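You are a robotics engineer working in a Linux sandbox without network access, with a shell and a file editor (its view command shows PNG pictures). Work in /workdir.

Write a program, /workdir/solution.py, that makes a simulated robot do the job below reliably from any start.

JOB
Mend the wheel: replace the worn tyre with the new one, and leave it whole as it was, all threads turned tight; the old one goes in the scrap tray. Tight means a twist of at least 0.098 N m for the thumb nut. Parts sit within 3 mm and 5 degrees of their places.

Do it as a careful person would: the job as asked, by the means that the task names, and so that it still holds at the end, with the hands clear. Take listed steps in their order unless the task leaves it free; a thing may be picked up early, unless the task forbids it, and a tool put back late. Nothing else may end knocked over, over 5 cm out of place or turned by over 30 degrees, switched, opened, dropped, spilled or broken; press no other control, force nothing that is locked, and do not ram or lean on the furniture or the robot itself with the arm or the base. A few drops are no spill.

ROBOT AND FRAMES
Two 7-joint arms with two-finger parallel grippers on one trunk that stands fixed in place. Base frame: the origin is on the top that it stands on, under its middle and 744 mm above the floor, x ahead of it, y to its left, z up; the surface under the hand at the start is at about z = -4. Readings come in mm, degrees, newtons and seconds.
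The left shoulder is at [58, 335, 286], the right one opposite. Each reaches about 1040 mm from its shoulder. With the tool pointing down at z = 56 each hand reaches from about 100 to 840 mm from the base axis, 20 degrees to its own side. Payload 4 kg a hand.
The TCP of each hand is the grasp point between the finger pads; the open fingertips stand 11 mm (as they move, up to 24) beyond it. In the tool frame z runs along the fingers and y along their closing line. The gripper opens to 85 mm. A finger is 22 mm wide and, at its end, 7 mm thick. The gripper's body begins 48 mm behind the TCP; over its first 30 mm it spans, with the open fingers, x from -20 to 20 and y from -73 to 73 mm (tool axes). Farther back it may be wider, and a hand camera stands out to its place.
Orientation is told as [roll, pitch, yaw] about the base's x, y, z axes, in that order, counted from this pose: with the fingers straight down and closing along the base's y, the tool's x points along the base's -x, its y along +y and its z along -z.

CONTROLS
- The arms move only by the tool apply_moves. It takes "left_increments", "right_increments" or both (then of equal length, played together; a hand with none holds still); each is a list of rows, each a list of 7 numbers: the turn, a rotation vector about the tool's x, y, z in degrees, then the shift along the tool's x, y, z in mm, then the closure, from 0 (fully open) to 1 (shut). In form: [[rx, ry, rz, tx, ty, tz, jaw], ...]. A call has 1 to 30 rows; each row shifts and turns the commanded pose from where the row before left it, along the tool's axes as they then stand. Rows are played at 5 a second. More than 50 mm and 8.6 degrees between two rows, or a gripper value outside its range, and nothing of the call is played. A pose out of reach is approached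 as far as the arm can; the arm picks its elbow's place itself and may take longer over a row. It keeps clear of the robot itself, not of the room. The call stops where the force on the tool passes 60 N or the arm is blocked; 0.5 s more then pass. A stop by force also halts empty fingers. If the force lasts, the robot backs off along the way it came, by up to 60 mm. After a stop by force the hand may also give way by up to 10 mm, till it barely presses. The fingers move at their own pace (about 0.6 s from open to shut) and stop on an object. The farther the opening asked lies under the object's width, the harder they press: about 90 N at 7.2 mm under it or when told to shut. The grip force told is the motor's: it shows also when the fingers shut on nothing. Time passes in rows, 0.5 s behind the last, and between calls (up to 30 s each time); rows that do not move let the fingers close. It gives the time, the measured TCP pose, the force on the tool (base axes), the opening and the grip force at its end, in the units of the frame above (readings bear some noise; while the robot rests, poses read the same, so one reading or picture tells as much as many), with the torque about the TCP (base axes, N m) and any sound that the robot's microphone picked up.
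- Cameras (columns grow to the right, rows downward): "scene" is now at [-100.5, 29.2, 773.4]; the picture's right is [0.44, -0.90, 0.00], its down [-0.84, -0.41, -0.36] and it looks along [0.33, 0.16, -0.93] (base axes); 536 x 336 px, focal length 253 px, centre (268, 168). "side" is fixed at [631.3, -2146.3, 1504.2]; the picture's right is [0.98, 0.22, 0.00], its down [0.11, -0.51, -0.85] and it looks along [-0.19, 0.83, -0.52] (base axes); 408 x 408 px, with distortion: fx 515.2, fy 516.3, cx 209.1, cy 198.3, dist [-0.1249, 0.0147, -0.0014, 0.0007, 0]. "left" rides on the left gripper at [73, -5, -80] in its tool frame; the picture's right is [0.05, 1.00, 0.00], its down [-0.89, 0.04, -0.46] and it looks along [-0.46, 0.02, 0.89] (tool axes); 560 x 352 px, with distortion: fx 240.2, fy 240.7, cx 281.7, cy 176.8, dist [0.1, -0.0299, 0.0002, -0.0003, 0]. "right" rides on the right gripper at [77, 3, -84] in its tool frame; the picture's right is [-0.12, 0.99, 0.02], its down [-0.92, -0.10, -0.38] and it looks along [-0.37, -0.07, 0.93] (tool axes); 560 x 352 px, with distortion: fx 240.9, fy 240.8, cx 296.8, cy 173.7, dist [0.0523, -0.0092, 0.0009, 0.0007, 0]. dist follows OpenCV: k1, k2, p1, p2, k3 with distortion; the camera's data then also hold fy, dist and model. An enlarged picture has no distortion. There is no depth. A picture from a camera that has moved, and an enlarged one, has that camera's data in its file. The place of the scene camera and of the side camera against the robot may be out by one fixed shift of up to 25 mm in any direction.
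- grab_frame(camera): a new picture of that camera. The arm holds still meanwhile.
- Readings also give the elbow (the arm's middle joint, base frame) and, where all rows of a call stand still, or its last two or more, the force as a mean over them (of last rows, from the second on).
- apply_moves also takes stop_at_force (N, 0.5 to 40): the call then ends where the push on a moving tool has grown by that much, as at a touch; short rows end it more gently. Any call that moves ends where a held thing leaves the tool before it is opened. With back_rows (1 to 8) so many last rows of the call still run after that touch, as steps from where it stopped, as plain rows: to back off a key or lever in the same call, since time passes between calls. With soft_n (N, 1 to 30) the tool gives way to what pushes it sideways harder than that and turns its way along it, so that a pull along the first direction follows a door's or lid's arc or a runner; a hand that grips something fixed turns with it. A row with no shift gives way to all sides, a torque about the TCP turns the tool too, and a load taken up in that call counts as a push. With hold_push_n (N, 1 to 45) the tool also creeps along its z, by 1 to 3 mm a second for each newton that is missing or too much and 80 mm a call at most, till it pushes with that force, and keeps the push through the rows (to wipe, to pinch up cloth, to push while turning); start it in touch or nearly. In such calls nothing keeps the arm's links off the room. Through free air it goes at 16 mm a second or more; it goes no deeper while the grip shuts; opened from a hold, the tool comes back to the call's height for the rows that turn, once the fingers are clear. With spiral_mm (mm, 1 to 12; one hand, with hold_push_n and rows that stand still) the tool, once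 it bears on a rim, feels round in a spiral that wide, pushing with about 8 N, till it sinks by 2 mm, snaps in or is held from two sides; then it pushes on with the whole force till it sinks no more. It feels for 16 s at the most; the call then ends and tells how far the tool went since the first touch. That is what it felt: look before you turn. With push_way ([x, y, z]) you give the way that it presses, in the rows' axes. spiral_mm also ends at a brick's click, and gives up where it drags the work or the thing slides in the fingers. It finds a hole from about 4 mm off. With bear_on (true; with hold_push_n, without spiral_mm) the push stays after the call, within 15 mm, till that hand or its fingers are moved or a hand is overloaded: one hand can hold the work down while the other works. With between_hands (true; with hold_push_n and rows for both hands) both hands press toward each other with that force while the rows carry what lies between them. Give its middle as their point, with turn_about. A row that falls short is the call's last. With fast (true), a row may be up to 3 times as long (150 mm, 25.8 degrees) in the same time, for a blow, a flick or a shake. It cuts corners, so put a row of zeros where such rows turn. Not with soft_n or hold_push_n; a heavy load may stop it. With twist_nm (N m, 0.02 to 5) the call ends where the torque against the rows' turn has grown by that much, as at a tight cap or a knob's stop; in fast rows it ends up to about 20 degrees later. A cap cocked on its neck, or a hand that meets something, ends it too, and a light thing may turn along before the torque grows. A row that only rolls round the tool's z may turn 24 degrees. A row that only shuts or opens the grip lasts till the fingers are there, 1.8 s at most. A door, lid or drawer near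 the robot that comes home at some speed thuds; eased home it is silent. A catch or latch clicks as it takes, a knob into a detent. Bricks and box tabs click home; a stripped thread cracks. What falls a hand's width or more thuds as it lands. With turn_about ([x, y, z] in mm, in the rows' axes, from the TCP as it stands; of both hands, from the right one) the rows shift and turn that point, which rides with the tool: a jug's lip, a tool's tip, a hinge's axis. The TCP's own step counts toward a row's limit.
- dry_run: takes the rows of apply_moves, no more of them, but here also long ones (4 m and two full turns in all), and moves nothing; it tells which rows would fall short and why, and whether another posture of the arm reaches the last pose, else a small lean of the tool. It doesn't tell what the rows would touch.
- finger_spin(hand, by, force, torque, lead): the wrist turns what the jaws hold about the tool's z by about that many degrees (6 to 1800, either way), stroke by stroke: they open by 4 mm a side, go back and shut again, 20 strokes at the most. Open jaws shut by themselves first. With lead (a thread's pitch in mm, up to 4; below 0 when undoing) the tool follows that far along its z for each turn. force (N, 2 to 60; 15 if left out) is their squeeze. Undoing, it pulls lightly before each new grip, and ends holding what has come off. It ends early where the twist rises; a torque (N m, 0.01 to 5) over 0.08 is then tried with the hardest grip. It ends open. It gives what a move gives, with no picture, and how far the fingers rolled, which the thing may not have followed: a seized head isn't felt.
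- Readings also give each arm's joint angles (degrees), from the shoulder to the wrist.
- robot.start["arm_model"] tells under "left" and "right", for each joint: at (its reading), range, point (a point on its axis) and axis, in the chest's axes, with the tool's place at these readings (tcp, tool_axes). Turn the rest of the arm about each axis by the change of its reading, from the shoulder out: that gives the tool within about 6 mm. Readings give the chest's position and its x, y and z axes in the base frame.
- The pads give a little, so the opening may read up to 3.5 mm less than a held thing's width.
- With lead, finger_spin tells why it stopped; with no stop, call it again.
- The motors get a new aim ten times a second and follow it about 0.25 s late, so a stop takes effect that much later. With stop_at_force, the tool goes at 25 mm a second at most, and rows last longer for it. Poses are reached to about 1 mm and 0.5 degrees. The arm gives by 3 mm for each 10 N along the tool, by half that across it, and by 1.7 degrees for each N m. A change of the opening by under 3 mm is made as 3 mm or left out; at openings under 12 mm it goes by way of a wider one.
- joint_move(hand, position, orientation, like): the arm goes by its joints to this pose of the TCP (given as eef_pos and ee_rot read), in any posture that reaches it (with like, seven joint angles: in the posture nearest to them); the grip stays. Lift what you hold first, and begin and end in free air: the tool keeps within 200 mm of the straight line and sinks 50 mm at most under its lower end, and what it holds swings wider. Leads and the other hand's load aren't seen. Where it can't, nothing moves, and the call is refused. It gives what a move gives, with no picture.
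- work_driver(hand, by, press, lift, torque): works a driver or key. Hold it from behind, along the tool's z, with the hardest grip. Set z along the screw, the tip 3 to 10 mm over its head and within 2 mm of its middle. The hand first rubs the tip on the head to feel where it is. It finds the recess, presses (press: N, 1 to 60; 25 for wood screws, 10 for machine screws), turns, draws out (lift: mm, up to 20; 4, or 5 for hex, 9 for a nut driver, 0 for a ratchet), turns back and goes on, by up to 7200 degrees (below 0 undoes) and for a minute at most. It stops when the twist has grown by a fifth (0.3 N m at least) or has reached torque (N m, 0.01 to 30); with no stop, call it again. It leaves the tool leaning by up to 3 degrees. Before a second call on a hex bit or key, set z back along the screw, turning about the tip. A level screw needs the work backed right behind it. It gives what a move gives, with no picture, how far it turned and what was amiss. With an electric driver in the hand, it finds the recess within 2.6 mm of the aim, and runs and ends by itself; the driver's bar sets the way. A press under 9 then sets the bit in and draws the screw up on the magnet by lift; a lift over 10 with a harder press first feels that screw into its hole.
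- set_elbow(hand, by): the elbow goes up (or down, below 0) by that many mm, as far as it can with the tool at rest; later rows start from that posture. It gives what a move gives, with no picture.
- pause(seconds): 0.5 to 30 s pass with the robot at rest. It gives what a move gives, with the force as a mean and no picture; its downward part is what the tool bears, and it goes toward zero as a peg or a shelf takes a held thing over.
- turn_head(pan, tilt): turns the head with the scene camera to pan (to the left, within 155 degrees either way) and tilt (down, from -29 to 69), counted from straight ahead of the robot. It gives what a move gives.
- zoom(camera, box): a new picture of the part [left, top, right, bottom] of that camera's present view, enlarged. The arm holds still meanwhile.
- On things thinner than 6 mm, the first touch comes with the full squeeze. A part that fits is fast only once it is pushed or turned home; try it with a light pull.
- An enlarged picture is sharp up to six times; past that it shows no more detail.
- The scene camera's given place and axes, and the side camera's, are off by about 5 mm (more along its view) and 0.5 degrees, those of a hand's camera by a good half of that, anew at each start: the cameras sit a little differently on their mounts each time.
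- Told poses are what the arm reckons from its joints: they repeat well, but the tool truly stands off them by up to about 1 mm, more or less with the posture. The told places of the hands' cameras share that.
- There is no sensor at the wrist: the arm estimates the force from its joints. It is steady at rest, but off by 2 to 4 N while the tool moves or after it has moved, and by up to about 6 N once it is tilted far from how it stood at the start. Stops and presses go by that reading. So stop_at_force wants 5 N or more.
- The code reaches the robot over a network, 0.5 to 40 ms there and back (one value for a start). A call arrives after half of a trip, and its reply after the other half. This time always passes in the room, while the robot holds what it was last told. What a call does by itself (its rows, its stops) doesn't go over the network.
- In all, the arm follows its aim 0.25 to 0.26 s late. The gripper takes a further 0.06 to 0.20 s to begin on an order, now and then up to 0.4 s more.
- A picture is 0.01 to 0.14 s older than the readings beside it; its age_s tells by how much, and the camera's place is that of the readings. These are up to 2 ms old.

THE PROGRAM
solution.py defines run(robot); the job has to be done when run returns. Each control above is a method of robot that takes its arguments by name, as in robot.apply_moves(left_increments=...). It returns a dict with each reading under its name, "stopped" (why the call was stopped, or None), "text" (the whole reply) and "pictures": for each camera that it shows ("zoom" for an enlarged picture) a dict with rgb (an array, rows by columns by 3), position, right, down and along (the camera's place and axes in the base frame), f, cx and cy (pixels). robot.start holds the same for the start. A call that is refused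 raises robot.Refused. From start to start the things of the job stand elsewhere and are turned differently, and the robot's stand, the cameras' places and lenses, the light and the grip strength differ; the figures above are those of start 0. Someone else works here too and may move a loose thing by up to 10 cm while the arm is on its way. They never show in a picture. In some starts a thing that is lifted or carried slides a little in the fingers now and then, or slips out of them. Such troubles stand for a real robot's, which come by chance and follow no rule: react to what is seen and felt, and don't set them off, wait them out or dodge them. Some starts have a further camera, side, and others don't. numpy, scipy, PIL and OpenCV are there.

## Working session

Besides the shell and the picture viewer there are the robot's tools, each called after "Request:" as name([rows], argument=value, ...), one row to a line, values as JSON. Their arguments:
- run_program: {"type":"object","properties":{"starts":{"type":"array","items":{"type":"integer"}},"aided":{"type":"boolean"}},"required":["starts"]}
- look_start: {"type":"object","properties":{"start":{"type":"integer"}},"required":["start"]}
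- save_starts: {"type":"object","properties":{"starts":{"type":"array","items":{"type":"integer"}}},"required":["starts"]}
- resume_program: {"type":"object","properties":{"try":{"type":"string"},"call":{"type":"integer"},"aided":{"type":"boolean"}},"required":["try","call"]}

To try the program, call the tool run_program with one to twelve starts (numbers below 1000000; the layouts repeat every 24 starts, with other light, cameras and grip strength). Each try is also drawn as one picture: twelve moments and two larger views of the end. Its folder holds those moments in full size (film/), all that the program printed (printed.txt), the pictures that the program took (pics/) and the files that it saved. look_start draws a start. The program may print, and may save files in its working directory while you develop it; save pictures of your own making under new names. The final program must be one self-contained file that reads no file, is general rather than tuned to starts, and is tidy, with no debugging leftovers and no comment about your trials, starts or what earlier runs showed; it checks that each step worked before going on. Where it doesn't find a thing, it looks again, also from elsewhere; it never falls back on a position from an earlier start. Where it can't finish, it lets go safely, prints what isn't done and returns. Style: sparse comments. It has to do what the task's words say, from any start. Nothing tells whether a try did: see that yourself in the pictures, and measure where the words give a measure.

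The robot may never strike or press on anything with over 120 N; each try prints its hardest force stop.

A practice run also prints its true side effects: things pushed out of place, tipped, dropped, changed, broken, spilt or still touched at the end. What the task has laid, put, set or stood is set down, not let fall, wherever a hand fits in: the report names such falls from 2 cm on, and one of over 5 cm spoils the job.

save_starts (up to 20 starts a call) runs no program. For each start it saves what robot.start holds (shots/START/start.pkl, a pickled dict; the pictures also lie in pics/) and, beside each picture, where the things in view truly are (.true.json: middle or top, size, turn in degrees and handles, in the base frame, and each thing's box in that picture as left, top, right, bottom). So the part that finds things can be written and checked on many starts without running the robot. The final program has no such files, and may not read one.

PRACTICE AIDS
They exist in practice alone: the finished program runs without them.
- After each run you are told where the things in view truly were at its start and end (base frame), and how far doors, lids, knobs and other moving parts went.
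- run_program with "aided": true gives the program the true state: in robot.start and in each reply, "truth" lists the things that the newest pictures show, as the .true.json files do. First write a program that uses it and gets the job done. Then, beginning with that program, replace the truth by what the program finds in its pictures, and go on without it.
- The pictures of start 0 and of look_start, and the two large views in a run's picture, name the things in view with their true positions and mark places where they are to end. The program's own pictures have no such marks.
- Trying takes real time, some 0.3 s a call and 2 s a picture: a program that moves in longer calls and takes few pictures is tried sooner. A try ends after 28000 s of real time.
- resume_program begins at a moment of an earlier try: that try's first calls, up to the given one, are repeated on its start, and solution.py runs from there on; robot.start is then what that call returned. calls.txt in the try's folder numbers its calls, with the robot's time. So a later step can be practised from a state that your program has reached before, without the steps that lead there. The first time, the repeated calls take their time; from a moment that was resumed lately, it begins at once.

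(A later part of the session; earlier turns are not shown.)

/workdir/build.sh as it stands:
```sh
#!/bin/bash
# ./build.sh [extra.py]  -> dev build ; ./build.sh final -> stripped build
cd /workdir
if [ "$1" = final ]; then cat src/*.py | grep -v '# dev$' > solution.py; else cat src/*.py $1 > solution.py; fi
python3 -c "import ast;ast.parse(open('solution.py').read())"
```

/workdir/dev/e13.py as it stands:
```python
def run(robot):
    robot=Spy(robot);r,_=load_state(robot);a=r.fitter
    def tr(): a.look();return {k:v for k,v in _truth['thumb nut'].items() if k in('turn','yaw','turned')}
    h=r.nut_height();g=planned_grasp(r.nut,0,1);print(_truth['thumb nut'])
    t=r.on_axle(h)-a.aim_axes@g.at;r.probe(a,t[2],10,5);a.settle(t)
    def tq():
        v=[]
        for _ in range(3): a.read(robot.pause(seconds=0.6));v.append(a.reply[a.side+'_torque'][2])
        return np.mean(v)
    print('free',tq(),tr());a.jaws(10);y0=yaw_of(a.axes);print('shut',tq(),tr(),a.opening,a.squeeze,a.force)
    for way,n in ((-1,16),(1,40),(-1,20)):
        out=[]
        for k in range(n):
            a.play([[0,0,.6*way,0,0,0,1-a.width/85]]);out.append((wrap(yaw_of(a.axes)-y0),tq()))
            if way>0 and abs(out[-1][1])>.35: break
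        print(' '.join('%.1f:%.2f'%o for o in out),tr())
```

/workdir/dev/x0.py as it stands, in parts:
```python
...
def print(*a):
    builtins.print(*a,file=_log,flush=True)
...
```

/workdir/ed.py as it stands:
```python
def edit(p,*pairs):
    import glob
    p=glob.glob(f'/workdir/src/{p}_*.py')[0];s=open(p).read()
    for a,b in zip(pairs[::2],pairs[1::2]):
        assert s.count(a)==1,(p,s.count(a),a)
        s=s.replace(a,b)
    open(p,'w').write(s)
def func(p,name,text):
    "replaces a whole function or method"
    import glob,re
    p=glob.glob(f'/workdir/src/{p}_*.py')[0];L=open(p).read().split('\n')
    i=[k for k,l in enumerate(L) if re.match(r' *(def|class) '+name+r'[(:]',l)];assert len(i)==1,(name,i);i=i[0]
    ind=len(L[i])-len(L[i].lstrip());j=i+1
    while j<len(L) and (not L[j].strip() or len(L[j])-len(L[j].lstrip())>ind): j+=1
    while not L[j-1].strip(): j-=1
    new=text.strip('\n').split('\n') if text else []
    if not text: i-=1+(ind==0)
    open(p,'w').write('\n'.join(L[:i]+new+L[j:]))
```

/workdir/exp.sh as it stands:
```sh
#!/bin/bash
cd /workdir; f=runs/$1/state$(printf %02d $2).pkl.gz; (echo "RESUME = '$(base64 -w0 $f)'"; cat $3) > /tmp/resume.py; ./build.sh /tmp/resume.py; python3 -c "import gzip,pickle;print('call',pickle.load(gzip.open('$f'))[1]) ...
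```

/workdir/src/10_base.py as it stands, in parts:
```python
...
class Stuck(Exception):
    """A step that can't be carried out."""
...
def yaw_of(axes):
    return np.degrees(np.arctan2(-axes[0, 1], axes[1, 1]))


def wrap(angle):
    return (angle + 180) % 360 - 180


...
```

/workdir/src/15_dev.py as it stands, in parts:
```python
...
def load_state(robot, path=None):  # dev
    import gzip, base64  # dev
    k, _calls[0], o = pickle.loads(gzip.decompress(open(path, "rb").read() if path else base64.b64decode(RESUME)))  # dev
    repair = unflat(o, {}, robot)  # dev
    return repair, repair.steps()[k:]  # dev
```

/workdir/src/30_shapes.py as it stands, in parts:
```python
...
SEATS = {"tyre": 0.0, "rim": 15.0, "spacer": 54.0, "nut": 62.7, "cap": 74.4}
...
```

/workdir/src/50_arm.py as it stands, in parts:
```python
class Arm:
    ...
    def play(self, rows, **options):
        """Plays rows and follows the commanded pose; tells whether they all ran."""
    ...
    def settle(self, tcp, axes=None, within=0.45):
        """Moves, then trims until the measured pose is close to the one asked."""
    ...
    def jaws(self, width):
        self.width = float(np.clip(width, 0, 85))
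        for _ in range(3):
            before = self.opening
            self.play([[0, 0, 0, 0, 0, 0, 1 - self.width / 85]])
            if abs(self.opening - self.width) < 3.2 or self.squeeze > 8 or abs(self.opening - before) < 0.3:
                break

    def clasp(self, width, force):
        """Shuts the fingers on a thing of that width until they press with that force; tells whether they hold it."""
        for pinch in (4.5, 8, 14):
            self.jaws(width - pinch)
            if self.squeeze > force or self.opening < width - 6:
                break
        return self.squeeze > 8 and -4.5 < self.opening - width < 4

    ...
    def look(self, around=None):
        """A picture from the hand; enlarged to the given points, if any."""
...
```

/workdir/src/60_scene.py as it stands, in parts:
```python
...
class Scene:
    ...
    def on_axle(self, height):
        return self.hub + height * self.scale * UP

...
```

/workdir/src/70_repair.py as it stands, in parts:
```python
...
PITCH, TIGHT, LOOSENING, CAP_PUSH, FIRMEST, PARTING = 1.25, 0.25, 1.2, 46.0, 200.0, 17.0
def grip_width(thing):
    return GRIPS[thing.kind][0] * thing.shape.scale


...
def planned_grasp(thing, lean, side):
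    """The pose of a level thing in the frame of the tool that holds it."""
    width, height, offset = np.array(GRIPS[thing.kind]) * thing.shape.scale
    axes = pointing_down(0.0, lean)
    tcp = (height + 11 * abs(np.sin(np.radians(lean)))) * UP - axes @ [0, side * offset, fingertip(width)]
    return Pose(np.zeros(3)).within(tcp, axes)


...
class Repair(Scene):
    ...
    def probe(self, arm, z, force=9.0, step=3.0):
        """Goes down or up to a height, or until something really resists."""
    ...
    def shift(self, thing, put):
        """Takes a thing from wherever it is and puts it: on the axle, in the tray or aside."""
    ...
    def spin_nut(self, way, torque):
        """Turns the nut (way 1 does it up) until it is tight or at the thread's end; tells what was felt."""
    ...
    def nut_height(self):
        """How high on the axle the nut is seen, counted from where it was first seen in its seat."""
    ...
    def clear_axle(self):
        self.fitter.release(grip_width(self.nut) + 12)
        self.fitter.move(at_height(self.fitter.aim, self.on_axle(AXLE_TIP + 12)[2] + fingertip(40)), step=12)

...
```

Request:
resume_program(try="035_start20", call=74, aided=true)

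```text
start 20: the program ran to its end; ended at 286 s after 174 calls; force stops 0; side effects: wheel nut is still touched; picture: runs/038_start20/film.png
truly, at the start (base frame, mm): new tyre middle [157.0, -474.0, 4.0], turned -177.0 degrees; outer rim middle [177.0, -202.0, 53.0], turned -90.0 degrees; reflector ring middle [177.0, -202.0, 58.0], turned -90.0 degrees; flanged bush middle [177.0, -202.0, 68.0], turned -90.0 degrees; thumb nut middle [177.0, -202.0, 89.0], turned -90.0 degrees; axle cap middle [177.0, -202.0, 102.0], turned -90.0 degrees; worn tyre middle [177.0, -202.0, 36.0], turned -90.0 degrees; scrap tray top [194.0, 104.0, -4.0], turned -62.0 degrees; wheel leaflet middle [518.0, -163.0, 134.0], turned -84.0 degrees; oil can middle [530.0, -691.0, 79.0], turned -91.0 degrees
truly, at the end (base frame, mm): new tyre middle [157.0, -474.0, 4.0], turned -177.0 degrees; outer rim middle [177.0, -202.0, 53.0], turned -90.0 degrees; reflector ring middle [177.0, -202.0, 58.0], turned -90.0 degrees; flanged bush middle [177.0, -202.0, 68.0], turned -90.0 degrees; axle spacer middle [177.0, -202.0, 79.0], turned -90.0 degrees; thumb nut middle [177.0, -202.0, 89.0], turned -84.0 degrees; axle cap middle [219.0, -323.0, -1.0], turned -149.0 degrees; worn tyre middle [177.0, -202.0, 36.0], turned -90.0 degrees; scrap tray top [194.0, 104.0, -4.0], turned -62.0 degrees; scrap tray middle [194.0, 104.0, 4.0], turned -62.0 degrees; wheel leaflet middle [518.0, -163.0, 134.0], turned -84.0 degrees; oil can middle [530.0, -691.0, 79.0], turned -91.0 degrees
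{'name': 'thumb nut', 'centre': [177.0, -202.0, 89.0], 'size': [32.0, 32.0, 10.0], 'yaw': -90.0, 'tilt': 0, 'foot_top_z': [84.0, 95.0], 'call': 78}
free -0.06 {'yaw': -90.0}
shut -0.05333333333333334 {'yaw': -90.0} 31.8 34.1 [-0.6  0.   2.3]
0.2:-0.25 0.4:-0.50 0.9:-0.57 1.5:-0.56 2.0:-0.55 2.8:-0.44 3.1:-0.35 3.9:-0.34 4.3:-0.41 5.0:-0.40 5.8:-0.37 6.2:-0.33 7.1:-0.24 7.9:-0.11 8.6:-0.15 8.9:-0.10 {'yaw': -88.0}
8.9:-0.07 8.8:0.29 8.6:0.59 {'yaw': -89.0}
8.7:0.44 8.9:0.13 9.2:-0.08 9.7:-0.15 10.4:-0.05 11.0:-0.03 11.5:-0.10 12.2:-0.23 12.8:-0.18 13.2:-0.28 13.8:-0.37 14.1:-0.57 14.6:-0.58 15.1:-0.61 15.6:-0.62 16.4:-0.61 16.9:-0.56 17.4:-0.63 18.3:-0.58 18.8:-0.54 {'yaw': -84.0}
```

```bash
cd /workdir && grep "spin_nut<tighten" runs/035_start20/log.txt | tail -5 | cut -c1-230; sed -i 's/((-1,16),(1,40),(-1,20))/((1,12),(-1,16),(1,30),(-1,16))/; s/>.35: break/>.45: break/' dev/e13.py; ./exp.sh 035_start20 11 dev/e13.py
```

```text
   . 436 l 951.2 call<spin_nut<tighten_nut [ 177.3 -200.9  110.1] 100 F [ 0.7 -1.5 -0.2] op 47.9 0.0 q [ 67  44 -18  81  15  57  -9] off 59 fingers rolled: 90.0 strokes: 2
   . 439 l 962.2 call<spin_nut<tighten_nut [ 177.2 -201.7  110.8] 100 F [-0.8 -1.  -0.1] op 47.9 0.0 q [ 68  44 -18  81  15  58  -9] off 58 fingers rolled: 90.0 strokes: 2
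   . 442 l 973.3 call<spin_nut<tighten_nut [ 177.1 -201.5  109.8] 100 F [-1.8 -0.5  0.2] op 47.9 0.0 q [ 67  44 -18  82  15  57  -9] off 59 fingers rolled: 90.0 strokes: 2
   . 444 l 983.7 call<spin_nut<tighten_nut [ 177.  -201.7  109.6] 100 F [-0.5  1.   1.9] op 47.9 0.0 q [ 67  44 -18  81  15  57  -9] off 58 fingers rolled: 90.0 strokes: 2
   . 446 l 1000.2 call<spin_nut<tighten_nut [ 177.5 -201.7  109.5] -176 F [0.4 0.9 1.9] op 47.6 0.0 q [ 79  42   4  82  -3  56 -79] off 4 fingers rolled: 42.0 strokes: 2 stopped: the twist at the wrist rose to the torque asked for
call 451
```

Request:
resume_program(try="035_start20", call=451, aided=true)

```text
start 20: the program ran to its end; ended at 1240 s after 237 calls; force stops 0; side effects: wheel nut is still touched; picture: runs/039_start20/film.png
truly, at the start (base frame, mm): new tyre middle [157.0, -474.0, 4.0], turned -177.0 degrees; outer rim middle [177.0, -202.0, 53.0], turned -90.0 degrees; reflector ring middle [177.0, -202.0, 58.0], turned -90.0 degrees; flanged bush middle [177.0, -202.0, 68.0], turned -90.0 degrees; thumb nut middle [177.0, -202.0, 89.0], turned -90.0 degrees; axle cap middle [177.0, -202.0, 102.0], turned -90.0 degrees; worn tyre middle [177.0, -202.0, 36.0], turned -90.0 degrees; scrap tray top [194.0, 104.0, -4.0], turned -62.0 degrees; wheel leaflet middle [518.0, -163.0, 134.0], turned -84.0 degrees; oil can middle [530.0, -691.0, 79.0], turned -91.0 degrees
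truly, at the end (base frame, mm): new tyre middle [177.0, -202.0, 36.0], turned -177.0 degrees; outer rim middle [177.0, -202.0, 53.0], turned -90.0 degrees; reflector ring middle [177.0, -201.0, 58.0], turned -90.0 degrees; flanged bush middle [177.0, -202.0, 68.0], turned -90.0 degrees; axle spacer middle [177.0, -202.0, 79.0], turned -89.0 degrees; thumb nut middle [177.0, -202.0, 89.0], turned 109.0 degrees; axle cap middle [219.0, -323.0, -1.0], turned -149.0 degrees; worn tyre middle [192.0, 105.0, 8.0], turned -98.0 degrees; scrap tray top [194.0, 104.0, -4.0], turned -62.0 degrees; scrap tray middle [194.0, 104.0, 4.0], turned -62.0 degrees; wheel leaflet middle [518.0, -163.0, 134.0], turned -84.0 degrees; oil can middle [530.0, -691.0, 79.0], turned -91.0 degrees
{'name': 'thumb nut', 'centre': [177.0, -202.0, 89.0], 'size': [32.0, 32.0, 10.0], 'yaw': 104.0, 'tilt': 0, 'foot_top_z': [84.0, 95.0], 'call': 453}
free 0.13 {'yaw': 104.0}
shut 0.11 {'yaw': 104.0} 32.5 34.0 [1.2 2.6 2.1]
-0.4:0.19 -0.9:0.21 -1.8:0.17 -2.1:0.15 -2.7:0.13 -3.3:0.28 -3.5:0.52 {'yaw': 101.0}
-3.3:0.15 -3.3:0.06 -2.7:-0.05 -2.1:-0.05 -1.6:-0.04 -1.0:-0.06 -0.3:-0.04 0.3:-0.04 0.9:-0.03 1.4:-0.03 2.2:-0.06 2.6:-0.03 3.4:-0.05 4.0:-0.05 4.6:-0.02 5.2:-0.04 {'yaw': 109.0}
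4.8:0.10 4.4:0.15 3.8:0.16 3.3:0.16 2.4:0.18 2.1:0.22 1.5:0.24 1.0:0.24 0.2:0.22 -0.4:0.26 -1.0:0.26 -1.6:0.24 -2.1:0.25 -3.0:0.26 -3.3:0.23 -3.7:0.50 {'yaw': 101.0}
-3.6:0.22 -3.2:0.07 -2.7:0.02 -2.2:0.02 -1.6:0.02 -0.7:0.03 -0.2:0.04 0.3:0.05 0.9:0.05 1.7:0.05 2.0:0.05 2.9:0.07 3.2:0.06 4.1:0.05 4.4:0.05 5.0:0.05 {'yaw': 109.0}
```

```bash
cd /workdir && cat > dev/e14.py <<'E'
def run(robot):
    robot=Spy(robot);r,_=load_state(robot);a=r.fitter
    def tr(): a.look();return _truth['thumb nut']['yaw']
    h=r.nut_height();g=planned_grasp(r.nut,0,1)
    def roll(d): a.play([[0,0,d/int(abs(d)//8+1),0,0,0,1-a.width/85]]*int(abs(d)//8+1));return a.reply[a.side+'_torque'][2]
    def fr():
        v=[]
        for _ in range(2):
            roll(-1.2);b=roll(-.6)+roll(-.6);roll(1.2);f=roll(.6)+roll(.6);v.append((f-b)/4)
        return '%.3f %.3f'%tuple(v)
    t=r.on_axle(h)-a.aim_axes@g.at;r.probe(a,t[2],10,5);a.settle(t)
    print('air',fr());a.jaws(10)
    for d in (0,4,4,4,6,8,10,15,20,25):
        roll(-d);print(tr(),fr())
E
./exp.sh 035_start20 11 dev/e14.py
```

```text
call 451
```

Request:
resume_program(try="035_start20", call=451, aided=true)

```text
start 20: the program ran to its end; ended at 1113 s after 157 calls; force stops 0; side effects: wheel nut is still touched; picture: runs/040_start20/film.png
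truly, at the start (base frame, mm): new tyre middle [157.0, -474.0, 4.0], turned -177.0 degrees; outer rim middle [177.0, -202.0, 53.0], turned -90.0 degrees; reflector ring middle [177.0, -202.0, 58.0], turned -90.0 degrees; flanged bush middle [177.0, -202.0, 68.0], turned -90.0 degrees; thumb nut middle [177.0, -202.0, 89.0], turned -90.0 degrees; axle cap middle [177.0, -202.0, 102.0], turned -90.0 degrees; worn tyre middle [177.0, -202.0, 36.0], turned -90.0 degrees; scrap tray top [194.0, 104.0, -4.0], turned -62.0 degrees; wheel leaflet middle [518.0, -163.0, 134.0], turned -84.0 degrees; oil can middle [530.0, -691.0, 79.0], turned -91.0 degrees
truly, at the end (base frame, mm): new tyre middle [177.0, -202.0, 36.0], turned -177.0 degrees; outer rim middle [177.0, -202.0, 53.0], turned -90.0 degrees; reflector ring middle [177.0, -201.0, 58.0], turned -90.0 degrees; flanged bush middle [177.0, -202.0, 68.0], turned -90.0 degrees; axle spacer middle [177.0, -202.0, 79.0], turned -89.0 degrees; thumb nut middle [177.0, -202.0, 90.0], turned -160.0 degrees; axle cap middle [219.0, -323.0, -1.0], turned -149.0 degrees; worn tyre middle [192.0, 105.0, 8.0], turned -98.0 degrees; scrap tray top [194.0, 104.0, -4.0], turned -62.0 degrees; scrap tray middle [194.0, 104.0, 4.0], turned -62.0 degrees; wheel leaflet middle [518.0, -163.0, 134.0], turned -84.0 degrees; oil can middle [530.0, -691.0, 79.0], turned -91.0 degrees
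air -0.022 0.000
104.0 0.123 0.110
108.0 0.095 0.077
112.0 0.113 0.070
116.0 0.053 0.085
122.0 0.043 0.045
130.0 0.007 0.025
140.0 0.020 0.007
155.0 0.020 0.003
175.0 0.013 0.013
-160.0 0.003 0.020
```

```bash
cd /workdir && cat > dev/e15.py <<'E'
def run(robot):
    robot=Spy(robot);r,_=load_state(robot);a=r.fitter
    def tr(): a.look();return _truth['thumb nut']['yaw']
    def tq(): return a.reply[a.side+'_torque'][2]
    h=r.nut_height();g=planned_grasp(r.nut,0,1)
    t=r.on_axle(h)-a.aim_axes@g.at;r.probe(a,t[2],10,5);a.settle(t)
    for back,step,tw in ((0,.3,.2),(0,.3,.2),(8,.3,.2),(8,.5,.2),(8,.3,.25),(20,.4,.22),(0,.4,.22)):
        a.clasp(grip_width(r.nut),36)
        if back: a.play([[0,0,-back/4,0,0,0,1-a.width/85]]*4);a.jaws(45);a.clasp(grip_width(r.nut),36)
        print(back,step,tw,'before',tr(),tq(),end=' ');y=yaw_of(a.axes)
        for _ in range(4):
            if not a.play([[0,0,step,0,0,0,1-a.width/85]]*30,twist_nm=tw): break
        print('turned %.1f'%wrap(y-yaw_of(a.axes)),tq(),a.stopped if not back else bool(a.stopped),a.sound,end=' ');a.jaws(45);print('after',tr(),tq())
E
./exp.sh 035_start20 11 dev/e15.py
```

```text
call 451
```

Request:
resume_program(try="035_start20", call=451, aided=true)

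```text
start 20: the program ran to its end; ended at 1101 s after 74 calls; force stops 0; side effects: the hand isn't clear of wheel nut; picture: runs/041_start20/film.png
truly, at the start (base frame, mm): new tyre middle [157.0, -474.0, 4.0], turned -177.0 degrees; outer rim middle [177.0, -202.0, 53.0], turned -90.0 degrees; reflector ring middle [177.0, -202.0, 58.0], turned -90.0 degrees; flanged bush middle [177.0, -202.0, 68.0], turned -90.0 degrees; thumb nut middle [177.0, -202.0, 89.0], turned -90.0 degrees; axle cap middle [177.0, -202.0, 102.0], turned -90.0 degrees; worn tyre middle [177.0, -202.0, 36.0], turned -90.0 degrees; scrap tray top [194.0, 104.0, -4.0], turned -62.0 degrees; wheel leaflet middle [518.0, -163.0, 134.0], turned -84.0 degrees; oil can middle [530.0, -691.0, 79.0], turned -91.0 degrees
truly, at the end (base frame, mm): new tyre middle [177.0, -202.0, 36.0], turned -177.0 degrees; outer rim middle [177.0, -202.0, 53.0], turned -90.0 degrees; reflector ring middle [177.0, -201.0, 58.0], turned -90.0 degrees; flanged bush middle [177.0, -202.0, 68.0], turned -90.0 degrees; axle spacer middle [177.0, -202.0, 79.0], turned -89.0 degrees; thumb nut middle [177.0, -202.0, 89.0], turned 101.0 degrees; axle cap middle [219.0, -323.0, -1.0], turned -149.0 degrees; worn tyre middle [192.0, 105.0, 8.0], turned -98.0 degrees; scrap tray top [194.0, 104.0, -4.0], turned -62.0 degrees; scrap tray middle [194.0, 104.0, 4.0], turned -62.0 degrees; wheel leaflet middle [518.0, -163.0, 134.0], turned -84.0 degrees; oil can middle [530.0, -691.0, 79.0], turned -91.0 degrees
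0 0.3 0.2 before 104.0 0.12 turned 3.1 0.16 stopped in row 13 (left hand): the torque grew by the amount asked; the commanded pose is now the measured one pop after 101.0 0.12
0 0.3 0.2 before 101.0 0.11 turned 0.1 0.17 stopped in row 3 (left hand): the torque grew by the amount asked; the commanded pose is now the measured one pop after 101.0 0.12
8 0.3 0.2 before 108.0 0.03 turned 7.7 0.09 True pop after 101.0 -0.03
8 0.5 0.2 before 109.0 -0.05 turned 8.0 0.0 True pop after 101.0 -0.03
8 0.3 0.25 before 109.0 0.09 turned 7.8 0.16 True pop after 101.0 0.12
20 0.4 0.22 before 121.0 0.02 turned 20.0 0.13 True pop after 101.0 0.01
0 0.4 0.22 before 101.0 0.0 turned 0.1 0.05 stopped in row 3 (left hand): the torque grew by the amount asked; the commanded pose is now the measured one pop after 101.0 -0.01
```

```bash
cd /workdir && python3 - <<'E'
from ed import *
func(70,'tighten_nut','''    def snug_nut(self):
        """Turns the nut slowly up to its stop, as the strokes leave it a little short; tells whether the twist rose."""
        arm = self.fitter
        tcp = self.on_axle(SEATS["nut"]) - arm.aim_axes @ planned_grasp(self.nut, 0, 1).at
        self.probe(arm, tcp[2], 10, 5)
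        arm.settle(tcp)
        y0 = yaw_of(arm.axes)  # dev
        if arm.clasp(grip_width(self.nut), self.nut.grip):
            arm.play([[0, 0, 0.3, 0, 0, 0, 1 - arm.width / 85]] * 60, twist_nm=TIGHT)
        tight = "torque grew" in (arm.stopped or "")
        log("snug", tight, wrap(y0 - yaw_of(arm.axes)), _truth.get("thumb nut", {}).get("yaw"), arm.squeeze)  # dev
        self.clear_axle()
        return tight

    def tighten_nut(self):
        for _ in range(5):
            if not self.nut.mounted:
                self.shift(self.nut, self.mount)
            with suppress(Missed):
                felt = self.spin_nut(1, TIGHT)
                self.clear_axle()
                if "torque asked for" not in felt:
                    continue
                if self.nut_height() > SEATS["nut"] + 3:
                    self.shift(self.nut, self.lay_aside)
                elif self.snug_nut():
                    return
        raise Stuck("the thumb nut does not come tight")
''')
E
./build.sh
cat > sm.sh <<'E'
#!/bin/bash
cd /workdir; for d in runs/$(printf %03d $1)_*; do echo "== ${d##*start} $(grep -hE 'TROUBLE|holding pose|^fallen|^awkward|cap proud|^snug|hub gap' $d/log.txt | grep -v '^   \.' | sed -E 's/^(fallen|awkward) ([a-z ]*).*/\1/; s/hub gap [0-9]*/gap/; s/TROUBLE the /!/' | uniq | cut -c1-70 | tr -s ' ' | tr '\n' ';') $(grep 'nut height' $d/log.txt | awk '{print $3}' | tr '\n' ' ') $(grep -o 'heard: .*' $d/log.txt | cut -c8-20 | awk '{print $1}' | tr '\n' ' ')"; done
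E
chmod +x sm.sh
```

```text
(no output)
```

Request:
run_program(starts=[2016,2017,2018,2019,2020,2021,2022,2023,2024,2025,2026,2027], aided=true)

```text
start 2016: the program ran to its end; ended at 1116 s after 497 calls; force stops 0; side effects: none; picture: runs/042_start2016/film.png
truly, at the start (base frame, mm): new tyre middle [65.0, 522.0, 9.0], turned -50.0 degrees; outer rim middle [121.0, 184.0, 57.0], turned -84.0 degrees; reflector ring middle [121.0, 184.0, 62.0], turned -84.0 degrees; flanged bush middle [121.0, 184.0, 71.0], turned -84.0 degrees; thumb nut middle [121.0, 184.0, 93.0], turned 150.0 degrees; axle cap middle [121.0, 184.0, 105.0], turned -84.0 degrees; worn tyre middle [121.0, 184.0, 40.0], turned -84.0 degrees; scrap tray top [220.0, -165.0, 0.0], turned -101.0 degrees; wheel leaflet middle [360.0, 220.0, 125.0], turned -104.0 degrees; scrap tray middle [220.0, -165.0, 8.0], turned -101.0 degrees
truly, at the end (base frame, mm): new tyre middle [121.0, 185.0, 40.0], turned -171.0 degrees; outer rim middle [121.0, 184.0, 57.0], turned -86.0 degrees; reflector ring middle [121.0, 184.0, 62.0], turned -86.0 degrees; flanged bush middle [121.0, 184.0, 71.0], turned -86.0 degrees; thumb nut middle [121.0, 184.0, 92.0], turned -8.0 degrees; axle cap middle [121.0, 184.0, 105.0], turned -84.0 degrees; worn tyre middle [213.0, -165.0, 12.0], turned -84.0 degrees; scrap tray top [220.0, -164.0, 0.0], turned -101.0 degrees; oil can middle [532.0, -323.0, 89.0], turned -86.0 degrees; scrap tray middle [220.0, -164.0, 8.0], turned -101.0 degrees
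The wheel is mended and the worn tyre is in the scrap tray.

start 2017: the program ran to its end; ended at 1075 s after 495 calls; force stops 0; side effects: none; picture: runs/042_start2017/film.png
truly, at the start (base frame, mm): new tyre middle [-163.0, 364.0, 3.0], turned -96.0 degrees; outer rim middle [52.0, 152.0, 54.0], turned 134.0 degrees; reflector ring middle [52.0, 152.0, 59.0], turned 134.0 degrees; flanged bush middle [52.0, 152.0, 69.0], turned 134.0 degrees; thumb nut middle [52.0, 152.0, 91.0], turned 134.0 degrees; axle cap middle [52.0, 152.0, 104.0], turned 134.0 degrees; worn tyre middle [52.0, 152.0, 36.0], turned 134.0 degrees; scrap tray top [345.0, -155.0, -6.0], turned -172.0 degrees; scrap tray middle [345.0, -155.0, 2.0], turned -172.0 degrees
truly, at the end (base frame, mm): new tyre middle [52.0, 152.0, 36.0], turned -55.0 degrees; outer rim middle [52.0, 152.0, 54.0], turned 135.0 degrees; reflector ring middle [52.0, 152.0, 59.0], turned 135.0 degrees; flanged bush middle [52.0, 152.0, 69.0], turned 135.0 degrees; axle spacer middle [52.0, 152.0, 81.0], turned 136.0 degrees; thumb nut middle [52.0, 152.0, 91.0], turned -43.0 degrees; axle cap middle [52.0, 152.0, 104.0], turned 134.0 degrees; worn tyre middle [339.0, -152.0, 7.0], turned 134.0 degrees; scrap tray top [346.0, -155.0, -6.0], turned -172.0 degrees; scrap tray middle [346.0, -155.0, 2.0], turned -172.0 degrees
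The wheel is mended and the worn tyre is in the scrap tray.

start 2018: the program ran to its end; ended at 1055 s after 478 calls; force stops 0; side effects: none; picture: runs/042_start2018/film.png
truly, at the start (base frame, mm): new tyre middle [259.0, 380.0, 7.0], turned -27.0 degrees; outer rim middle [155.0, 135.0, 59.0], turned -96.0 degrees; reflector ring middle [155.0, 135.0, 64.0], turned -96.0 degrees; flanged bush middle [155.0, 135.0, 74.0], turned -96.0 degrees; thumb nut middle [155.0, 135.0, 96.0], turned -96.0 degrees; axle cap middle [155.0, 135.0, 110.0], turned -96.0 degrees; worn tyre middle [155.0, 135.0, 41.0], turned -96.0 degrees; scrap tray top [235.0, -122.0, -1.0], turned -139.0 degrees; wheel leaflet middle [506.0, 16.0, 130.0], turned -92.0 degrees; scrap tray middle [235.0, -122.0, 7.0], turned -139.0 degrees
truly, at the end (base frame, mm): new tyre middle [155.0, 135.0, 41.0], turned -88.0 degrees; outer rim middle [155.0, 135.0, 59.0], turned -96.0 degrees; reflector ring middle [155.0, 136.0, 64.0], turned -96.0 degrees; flanged bush middle [155.0, 135.0, 74.0], turned -96.0 degrees; thumb nut middle [155.0, 135.0, 96.0], turned -44.0 degrees; axle cap middle [155.0, 135.0, 110.0], turned -88.0 degrees; worn tyre middle [237.0, -122.0, 11.0], turned -70.0 degrees; scrap tray top [235.0, -122.0, -1.0], turned -139.0 degrees; oil can middle [495.0, -450.0, 81.0], turned -156.0 degrees
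The wheel is mended and the worn tyre is in the scrap tray.

start 2019: the program ran to its end; ended at 1007 s after 470 calls; force stops 0; side effects: none; picture: runs/042_start2019/film.png
truly, at the start (base frame, mm): new tyre middle [161.0, -18.0, 11.0], turned -60.0 degrees; outer rim middle [118.0, 191.0, 60.0], turned 94.0 degrees; reflector ring middle [118.0, 191.0, 65.0], turned 94.0 degrees; flanged bush middle [118.0, 191.0, 75.0], turned 94.0 degrees; thumb nut middle [118.0, 191.0, 97.0], turned -176.0 degrees; axle cap middle [118.0, 191.0, 109.0], turned 94.0 degrees; worn tyre middle [118.0, 191.0, 44.0], turned 94.0 degrees; scrap tray top [111.0, 574.0, 3.0], turned 89.0 degrees; scrap tray middle [111.0, 574.0, 11.0], turned 89.0 degrees
truly, at the end (base frame, mm): inner rim middle [118.0, 191.0, 35.0], turned 94.0 degrees; new tyre middle [118.0, 191.0, 44.0], turned -59.0 degrees; outer rim middle [118.0, 191.0, 60.0], turned 94.0 degrees; reflector ring middle [118.0, 191.0, 65.0], turned 94.0 degrees; flanged bush middle [118.0, 191.0, 75.0], turned 94.0 degrees; axle spacer middle [118.0, 192.0, 86.0], turned 94.0 degrees; thumb nut middle [118.0, 191.0, 96.0], turned 9.0 degrees; axle cap middle [118.0, 191.0, 109.0], turned 89.0 degrees; worn tyre middle [110.0, 577.0, 15.0], turned 107.0 degrees; scrap tray top [111.0, 574.0, 3.0], turned 89.0 degrees; scrap tray middle [111.0, 574.0, 11.0], turned 89.0 degrees
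The wheel is mended and the worn tyre is in the scrap tray.

start 2020: the program ran to its end; ended at 1025 s after 487 calls; force stops 0; side effects: none; picture: runs/042_start2020/film.png
truly, at the start (base frame, mm): new tyre middle [-153.0, 124.0, 8.0], turned -125.0 degrees; outer rim middle [104.0, -127.0, 56.0], turned -45.0 degrees; reflector ring middle [104.0, -127.0, 61.0], turned -45.0 degrees; thumb nut middle [104.0, -127.0, 91.0], turned -45.0 degrees; axle cap middle [104.0, -127.0, 104.0], turned -45.0 degrees; worn tyre middle [104.0, -127.0, 40.0], turned -45.0 degrees; scrap tray top [265.0, -330.0, 0.0], turned -51.0 degrees; wheel leaflet middle [319.0, 83.0, 132.0], turned -55.0 degrees; scrap tray middle [265.0, -330.0, 8.0], turned -51.0 degrees
truly, at the end (base frame, mm): new tyre middle [105.0, -126.0, 40.0], turned -168.0 degrees; outer rim middle [105.0, -127.0, 56.0], turned -45.0 degrees; reflector ring middle [105.0, -127.0, 61.0], turned -45.0 degrees; flanged bush middle [105.0, -127.0, 70.0], turned -45.0 degrees; axle spacer middle [105.0, -127.0, 82.0], turned -46.0 degrees; thumb nut middle [104.0, -127.0, 91.0], turned -138.0 degrees; axle cap middle [104.0, -127.0, 104.0], turned -47.0 degrees; worn tyre middle [262.0, -332.0, 12.0], turned -31.0 degrees; scrap tray top [265.0, -331.0, 0.0], turned -51.0 degrees; wheel leaflet middle [319.0, 83.0, 132.0], turned -55.0 degrees; scrap tray middle [265.0, -331.0, 8.0], turned -51.0 degrees
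The wheel is mended and the worn tyre is in the scrap tray.

start 2021: the program ran to its end; ended at 1003 s after 463 calls; force stops 0; side effects: none; picture: runs/042_start2021/film.png
truly, at the start (base frame, mm): new tyre middle [144.0, -106.0, 10.0], turned 180.0 degrees; outer rim middle [273.0, -308.0, 58.0], turned -40.0 degrees; reflector ring middle [273.0, -308.0, 63.0], turned -40.0 degrees; flanged bush middle [273.0, -308.0, 72.0], turned -40.0 degrees; thumb nut middle [273.0, -308.0, 93.0], turned -40.0 degrees; axle cap middle [273.0, -308.0, 106.0], turned -40.0 degrees; worn tyre middle [273.0, -308.0, 41.0], turned -40.0 degrees; scrap tray top [478.0, -555.0, 1.0], turned -44.0 degrees; wheel leaflet middle [473.0, -67.0, 131.0], turned -43.0 degrees; scrap tray middle [478.0, -555.0, 9.0], turned -44.0 degrees
truly, at the end (base frame, mm): new tyre middle [272.0, -308.0, 41.0], turned 165.0 degrees; outer rim middle [272.0, -308.0, 58.0], turned -40.0 degrees; reflector ring middle [272.0, -308.0, 63.0], turned -40.0 degrees; flanged bush middle [272.0, -308.0, 72.0], turned -40.0 degrees; axle spacer middle [273.0, -308.0, 83.0], turned -41.0 degrees; thumb nut middle [273.0, -308.0, 93.0], turned -107.0 degrees; axle cap middle [273.0, -308.0, 106.0], turned -40.0 degrees; worn tyre middle [477.0, -555.0, 13.0], turned -62.0 degrees; scrap tray top [478.0, -555.0, 1.0], turned -44.0 degrees; wheel leaflet middle [473.0, -67.0, 131.0], turned -43.0 degrees; scrap tray middle [478.0, -555.0, 9.0], turned -44.0 degrees
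The wheel is mended and the worn tyre is in the scrap tray.

start 2022: the program ran to its end; ended at 1062 s after 490 calls; force stops 0; side effects: none; picture: runs/042_start2022/film.png
truly, at the start (base frame, mm): new tyre middle [194.0, -483.0, 2.0], turned 102.0 degrees; outer rim middle [164.0, -89.0, 51.0], turned -83.0 degrees; reflector ring middle [164.0, -89.0, 56.0], turned -83.0 degrees; flanged bush middle [164.0, -89.0, 66.0], turned -83.0 degrees; thumb nut middle [164.0, -89.0, 87.0], turned -83.0 degrees; axle cap middle [164.0, -89.0, 100.0], turned -83.0 degrees; worn tyre middle [164.0, -89.0, 34.0], turned -83.0 degrees; scrap tray top [152.0, 122.0, -6.0], turned -85.0 degrees; wheel leaflet middle [427.0, -15.0, 113.0], turned -85.0 degrees; oil can middle [566.0, -515.0, 76.0], turned -124.0 degrees
truly, at the end (base frame, mm): new tyre middle [165.0, -89.0, 34.0], turned 67.0 degrees; outer rim middle [165.0, -89.0, 51.0], turned -84.0 degrees; reflector ring middle [165.0, -89.0, 56.0], turned -84.0 degrees; flanged bush middle [165.0, -89.0, 66.0], turned -84.0 degrees; axle spacer middle [164.0, -89.0, 77.0], turned -84.0 degrees; thumb nut middle [164.0, -89.0, 87.0], turned 43.0 degrees; axle cap middle [164.0, -89.0, 100.0], turned -84.0 degrees; worn tyre middle [153.0, 122.0, 6.0], turned 7.0 degrees; scrap tray top [152.0, 122.0, -6.0], turned -85.0 degrees; oil can middle [566.0, -515.0, 76.0], turned -124.0 degrees
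The wheel is mended and the worn tyre is in the scrap tray.

start 2023: the program ran to its end; ended at 981 s after 465 calls; force stops 0; side effects: none; picture: runs/042_start2023/film.png
truly, at the start (base frame, mm): new tyre middle [269.0, -249.0, 7.0], turned -59.0 degrees; outer rim middle [172.0, -2.0, 55.0], turned 84.0 degrees; reflector ring middle [172.0, -2.0, 60.0], turned 84.0 degrees; thumb nut middle [172.0, -2.0, 91.0], turned 84.0 degrees; axle cap middle [172.0, -2.0, 104.0], turned 84.0 degrees; worn tyre middle [172.0, -2.0, 39.0], turned 84.0 degrees; scrap tray top [227.0, 187.0, -2.0], turned 61.0 degrees; scrap tray middle [227.0, 187.0, 6.0], turned 61.0 degrees
truly, at the end (base frame, mm): new tyre middle [172.0, -2.0, 39.0], turned -59.0 degrees; outer rim middle [172.0, -2.0, 55.0], turned 82.0 degrees; reflector ring middle [171.0, -2.0, 60.0], turned 82.0 degrees; flanged bush middle [172.0, -2.0, 70.0], turned 83.0 degrees; axle spacer middle [172.0, -2.0, 81.0], turned 87.0 degrees; thumb nut middle [172.0, -2.0, 91.0], turned 131.0 degrees; axle cap middle [172.0, -2.0, 104.0], turned 63.0 degrees; worn tyre middle [225.0, 191.0, 11.0], turned 116.0 degrees; scrap tray top [227.0, 187.0, -2.0], turned 61.0 degrees; oil can middle [-158.0, 573.0, 92.0], turned 91.0 degrees
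The wheel is mended and the worn tyre is in the scrap tray.

start 2024: the program ran to its end; ended at 1009 s after 472 calls; force stops 0; side effects: none; picture: runs/042_start2024/film.png
truly, at the start (base frame, mm): new tyre middle [249.0, 448.0, 7.0], turned -63.0 degrees; outer rim middle [135.0, 173.0, 55.0], turned -89.0 degrees; reflector ring middle [135.0, 173.0, 60.0], turned -89.0 degrees; flanged bush middle [135.0, 173.0, 69.0], turned -89.0 degrees; thumb nut middle [135.0, 173.0, 90.0], turned -89.0 degrees; axle cap middle [135.0, 173.0, 103.0], turned -89.0 degrees; worn tyre middle [135.0, 173.0, 38.0], turned -89.0 degrees; scrap tray top [276.0, -172.0, -2.0], turned -88.0 degrees; wheel leaflet middle [494.0, 74.0, 123.0], turned -93.0 degrees; scrap tray middle [276.0, -172.0, 6.0], turned -88.0 degrees
truly, at the end (base frame, mm): new tyre middle [135.0, 174.0, 38.0], turned -62.0 degrees; outer rim middle [135.0, 174.0, 55.0], turned -87.0 degrees; reflector ring middle [135.0, 173.0, 60.0], turned -88.0 degrees; flanged bush middle [135.0, 174.0, 69.0], turned -87.0 degrees; axle spacer middle [135.0, 173.0, 80.0], turned -75.0 degrees; thumb nut middle [135.0, 173.0, 90.0], turned -165.0 degrees; axle cap middle [135.0, 173.0, 103.0], turned -84.0 degrees; worn tyre middle [272.0, -170.0, 10.0], turned -89.0 degrees; scrap tray top [276.0, -172.0, -2.0], turned -88.0 degrees; oil can middle [573.0, -351.0, 82.0], turned -72.0 degrees
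The wheel is mended and the worn tyre is in the scrap tray.

start 2025: the program ran to its end; ended at 1071 s after 497 calls; force stops 0; side effects: none; picture: runs/042_start2025/film.png
truly, at the start (base frame, mm): new tyre middle [168.0, 28.0, 6.0], turned -125.0 degrees; outer rim middle [87.0, -185.0, 54.0], turned -94.0 degrees; reflector ring middle [87.0, -185.0, 60.0], turned -94.0 degrees; thumb nut middle [87.0, -185.0, 90.0], turned -94.0 degrees; worn tyre middle [87.0, -185.0, 38.0], turned -94.0 degrees; scrap tray top [22.0, -562.0, -3.0], turned -119.0 degrees; wheel leaflet middle [407.0, -152.0, 121.0], turned -81.0 degrees; oil can middle [375.0, -771.0, 90.0], turned -136.0 degrees
truly, at the end (base frame, mm): new tyre middle [88.0, -185.0, 38.0], turned -140.0 degrees; outer rim middle [87.0, -185.0, 54.0], turned -155.0 degrees; reflector ring middle [88.0, -185.0, 60.0], turned -154.0 degrees; flanged bush middle [87.0, -185.0, 69.0], turned -155.0 degrees; axle spacer middle [87.0, -185.0, 80.0], turned -96.0 degrees; thumb nut middle [87.0, -185.0, 90.0], turned 84.0 degrees; axle cap middle [87.0, -185.0, 103.0], turned -95.0 degrees; worn tyre middle [18.0, -565.0, 10.0], turned -158.0 degrees; scrap tray top [22.0, -562.0, -3.0], turned -119.0 degrees; oil can middle [375.0, -771.0, 90.0], turned -136.0 degrees; scrap tray middle [22.0, -562.0, 5.0], turned -119.0 degrees
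The wheel is mended and the worn tyre is in the scrap tray.

start 2026: the program ran to its end; ended at 1127 s after 519 calls; force stops 0; side effects: none; picture: runs/042_start2026/film.png
truly, at the start (base frame, mm): new tyre middle [180.0, 491.0, 6.0], turned 127.0 degrees; outer rim middle [83.0, 145.0, 55.0], turned -91.0 degrees; reflector ring middle [83.0, 145.0, 60.0], turned -91.0 degrees; flanged bush middle [83.0, 145.0, 70.0], turned -91.0 degrees; thumb nut middle [83.0, 145.0, 91.0], turned -91.0 degrees; axle cap middle [83.0, 145.0, 104.0], turned -91.0 degrees; worn tyre middle [83.0, 145.0, 38.0], turned -91.0 degrees; scrap tray top [9.0, -165.0, -3.0], turned -91.0 degrees; wheel leaflet middle [358.0, 72.0, 120.0], turned -96.0 degrees
truly, at the end (base frame, mm): new tyre middle [82.0, 145.0, 38.0], turned 2.0 degrees; outer rim middle [83.0, 145.0, 55.0], turned 30.0 degrees; reflector ring middle [83.0, 145.0, 60.0], turned 30.0 degrees; flanged bush middle [83.0, 145.0, 70.0], turned 30.0 degrees; thumb nut middle [83.0, 145.0, 91.0], turned -136.0 degrees; axle cap middle [83.0, 145.0, 104.0], turned -89.0 degrees; worn tyre middle [14.0, -160.0, 10.0], turned 105.0 degrees; scrap tray top [9.0, -165.0, -3.0], turned -92.0 degrees; oil can middle [484.0, -356.0, 82.0], turned -128.0 degrees
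The wheel is mended and the worn tyre is in the scrap tray.

start 2027: the program ran to its end; ended at 968 s after 456 calls; force stops 0; side effects: none; picture: runs/042_start2027/film.png
truly, at the start (base frame, mm): new tyre middle [177.0, 48.0, 8.0], turned 168.0 degrees; outer rim middle [176.0, -158.0, 57.0], turned -84.0 degrees; reflector ring middle [176.0, -158.0, 63.0], turned -84.0 degrees; flanged bush middle [176.0, -158.0, 72.0], turned -84.0 degrees; thumb nut middle [176.0, -158.0, 94.0], turned -84.0 degrees; axle cap middle [176.0, -158.0, 107.0], turned -84.0 degrees; worn tyre middle [176.0, -158.0, 41.0], turned -84.0 degrees; scrap tray top [280.0, -398.0, -1.0], turned -77.0 degrees; wheel leaflet middle [516.0, -162.0, 128.0], turned -84.0 degrees; scrap tray middle [280.0, -398.0, 8.0], turned -77.0 degrees; oil can middle [571.0, -696.0, 96.0], turned -145.0 degrees
truly, at the end (base frame, mm): new tyre middle [177.0, -158.0, 41.0], turned 160.0 degrees; outer rim middle [176.0, -159.0, 57.0], turned -84.0 degrees; reflector ring middle [176.0, -158.0, 63.0], turned -84.0 degrees; flanged bush middle [176.0, -159.0, 72.0], turned -84.0 degrees; axle spacer middle [177.0, -159.0, 84.0], turned -84.0 degrees; thumb nut middle [176.0, -158.0, 94.0], turned 43.0 degrees; axle cap middle [176.0, -158.0, 107.0], turned -83.0 degrees; worn tyre middle [281.0, -402.0, 12.0], turned 163.0 degrees; scrap tray top [280.0, -400.0, -1.0], turned -77.0 degrees; oil can middle [571.0, -696.0, 96.0], turned -145.0 degrees; scrap tray middle [280.0, -400.0, 8.0], turned -77.0 degrees
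The wheel is mended and the worn tyre is in the scrap tray.
```

```bash
cd /workdir && ./sm.sh 42
```

```text
== 2016 gap 0.96;snug True 0.0 -8.0 53.7;cap proud -0.2 snap; 63.1 71.68 61.24  pop snap pop snap 
== 2017 gap 1.5;snug True 1.0 -43.0 35.0;cap proud -0.2 snap; 63.1 71.82 63.55  pop snap 
== 2018 gap 0.99;snug True 11.4 -44.0 34.3;cap proud 0.2 snap; 63.1 71.22 62.62  pop snap 
== 2019 gap 1.18;snug True 0.3 9.0 53.7;cap proud -0.2 snap; 63.1 69.07 62.58  pop snap 
== 2020 gap 0.94;snug True 0.3 -137.0 54.3;cap proud 0.0 snap; 63.1 71.72 63.64  pop snap 
== 2021 gap 1.11;snug True 0.6 -107.0 62.6;cap proud 0.0 snap; 63.1 70.54 63.76  pop snap 
== 2022 gap 0.04;holding pose 7.91 [192.6 -72.3 58.4] 210.0 -21.0;gap 1.01;snug True 0.3 43.0 49.0;cap proud -0.1 snap; 63.1 70.04 62.7  pop snap 
== 2023 gap 1.17;fallen;snug True 1.5 131.0 36.8;cap proud -0.1 snap; 63.1 70.18 63.39  pop snap 
== 2024 gap 1.03;snug True 0.3 -165.0 68.8;cap proud -0.4 snap; 63.1 70.72 62.46  pop snap 
== 2025 gap 1.19;fallen;snug True 1.7 86.0 39.0;cap proud 0.1 snap; 63.1 69.66 62.71  pop snap 
== 2026 gap 1.01;fallen;snug True -0.4 -136.0 60.8;cap proud 0.1 snap; 63.1 72.06 63.26  pop snap 
== 2027 gap 1.08;snug True -0.1 43.0 61.6;cap proud -0.1 snap; 63.1 69.46 62.93  pop snap 
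```

```bash
cd /workdir && ls && cat build.sh && wc -l src/* && cat sm.sh lg.sh
```

```text
build.sh
cal2.npy
dev
devlib.py
ed.py
exp.sh
geo.py
geo2.py
geo3.py
keep
kin.py
lg.sh
log.txt
m.png
mont.py
ov.py
ov0.png
ov1.png
pics
resume.sh
runs
shots
show.py
sm.sh
solution.py
src
start0
t1.py
t10.py
t11.py
t12.py
t13.py
t14.py
t15.py
t2.py
t3.py
t4.py
t5.py
t6.py
t7.py
t8.py
t9.py
#!/bin/bash
# ./build.sh [extra.py]  -> dev build ; ./build.sh final -> stripped build
cd /workdir
if [ "$1" = final ]; then cat src/*.py | grep -v '# dev$' > solution.py; else cat src/*.py $1 > solution.py; fi
python3 -c "import ast;ast.parse(open('solution.py').read())"
    71 src/10_base.py
    73 src/15_dev.py
    52 src/20_view.py
   188 src/30_shapes.py
   248 src/35_finding.py
   212 src/40_bodies.py
   196 src/50_arm.py
   332 src/60_scene.py
   693 src/70_repair.py
  2065 total
#!/bin/bash
cd /workdir; for d in runs/$(printf %03d $1)_*; do echo "== ${d##*start} $(grep -hE 'TROUBLE|holding pose|^fallen|^awkward|cap proud|^snug|hub gap' $d/log.txt | grep -v '^   \.' | sed -E 's/^(fallen|awkward) ([a-z ]*).*/\1/; s/hub gap [0-9]*/gap/; s/TROUBLE the /!/' | uniq | cut -c1-70 | tr -s ' ' | tr '\n' ';') $(grep 'nut height' $d/log.txt | awk '{print $3}' | tr '\n' ' ') $(grep -o 'heard: .*' $d/log.txt | cut -c8-20 | awk '{print $1}' | tr '\n' ' ')"; done
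#!/bin/bash
# lg.sh RUN[_startS] [all]   events only, or all calls
for d in /workdir/runs/$(printf %03d ${1%%_*})_start${2:-*}; do echo "== ${d##*/}"
if [ -z "$3" ]; then grep -v '^   \. .*off [0-9]*\( fingers rolled.*strokes: [0-9]*\| stops so far: [0-9]*\)*$' $d/log.txt; else cat $d/log.txt; fi | sed -e 's/play<//; s/  */ /g; s/\[ /[/g; s/\.\([] ]\)/\1/g; s/ stops so far: [0-9]*//; s/hand out of reach, approached as far as the arm can/OOR/; s/stopped in row \([0-9]*\) ([a-z]* hand)/@\1/' | sed "${Q:-s/ q \[[^]]*\] off [0-9]*//}; s/<<genexpr>//" | cut -c1-${W:-200}; done
```

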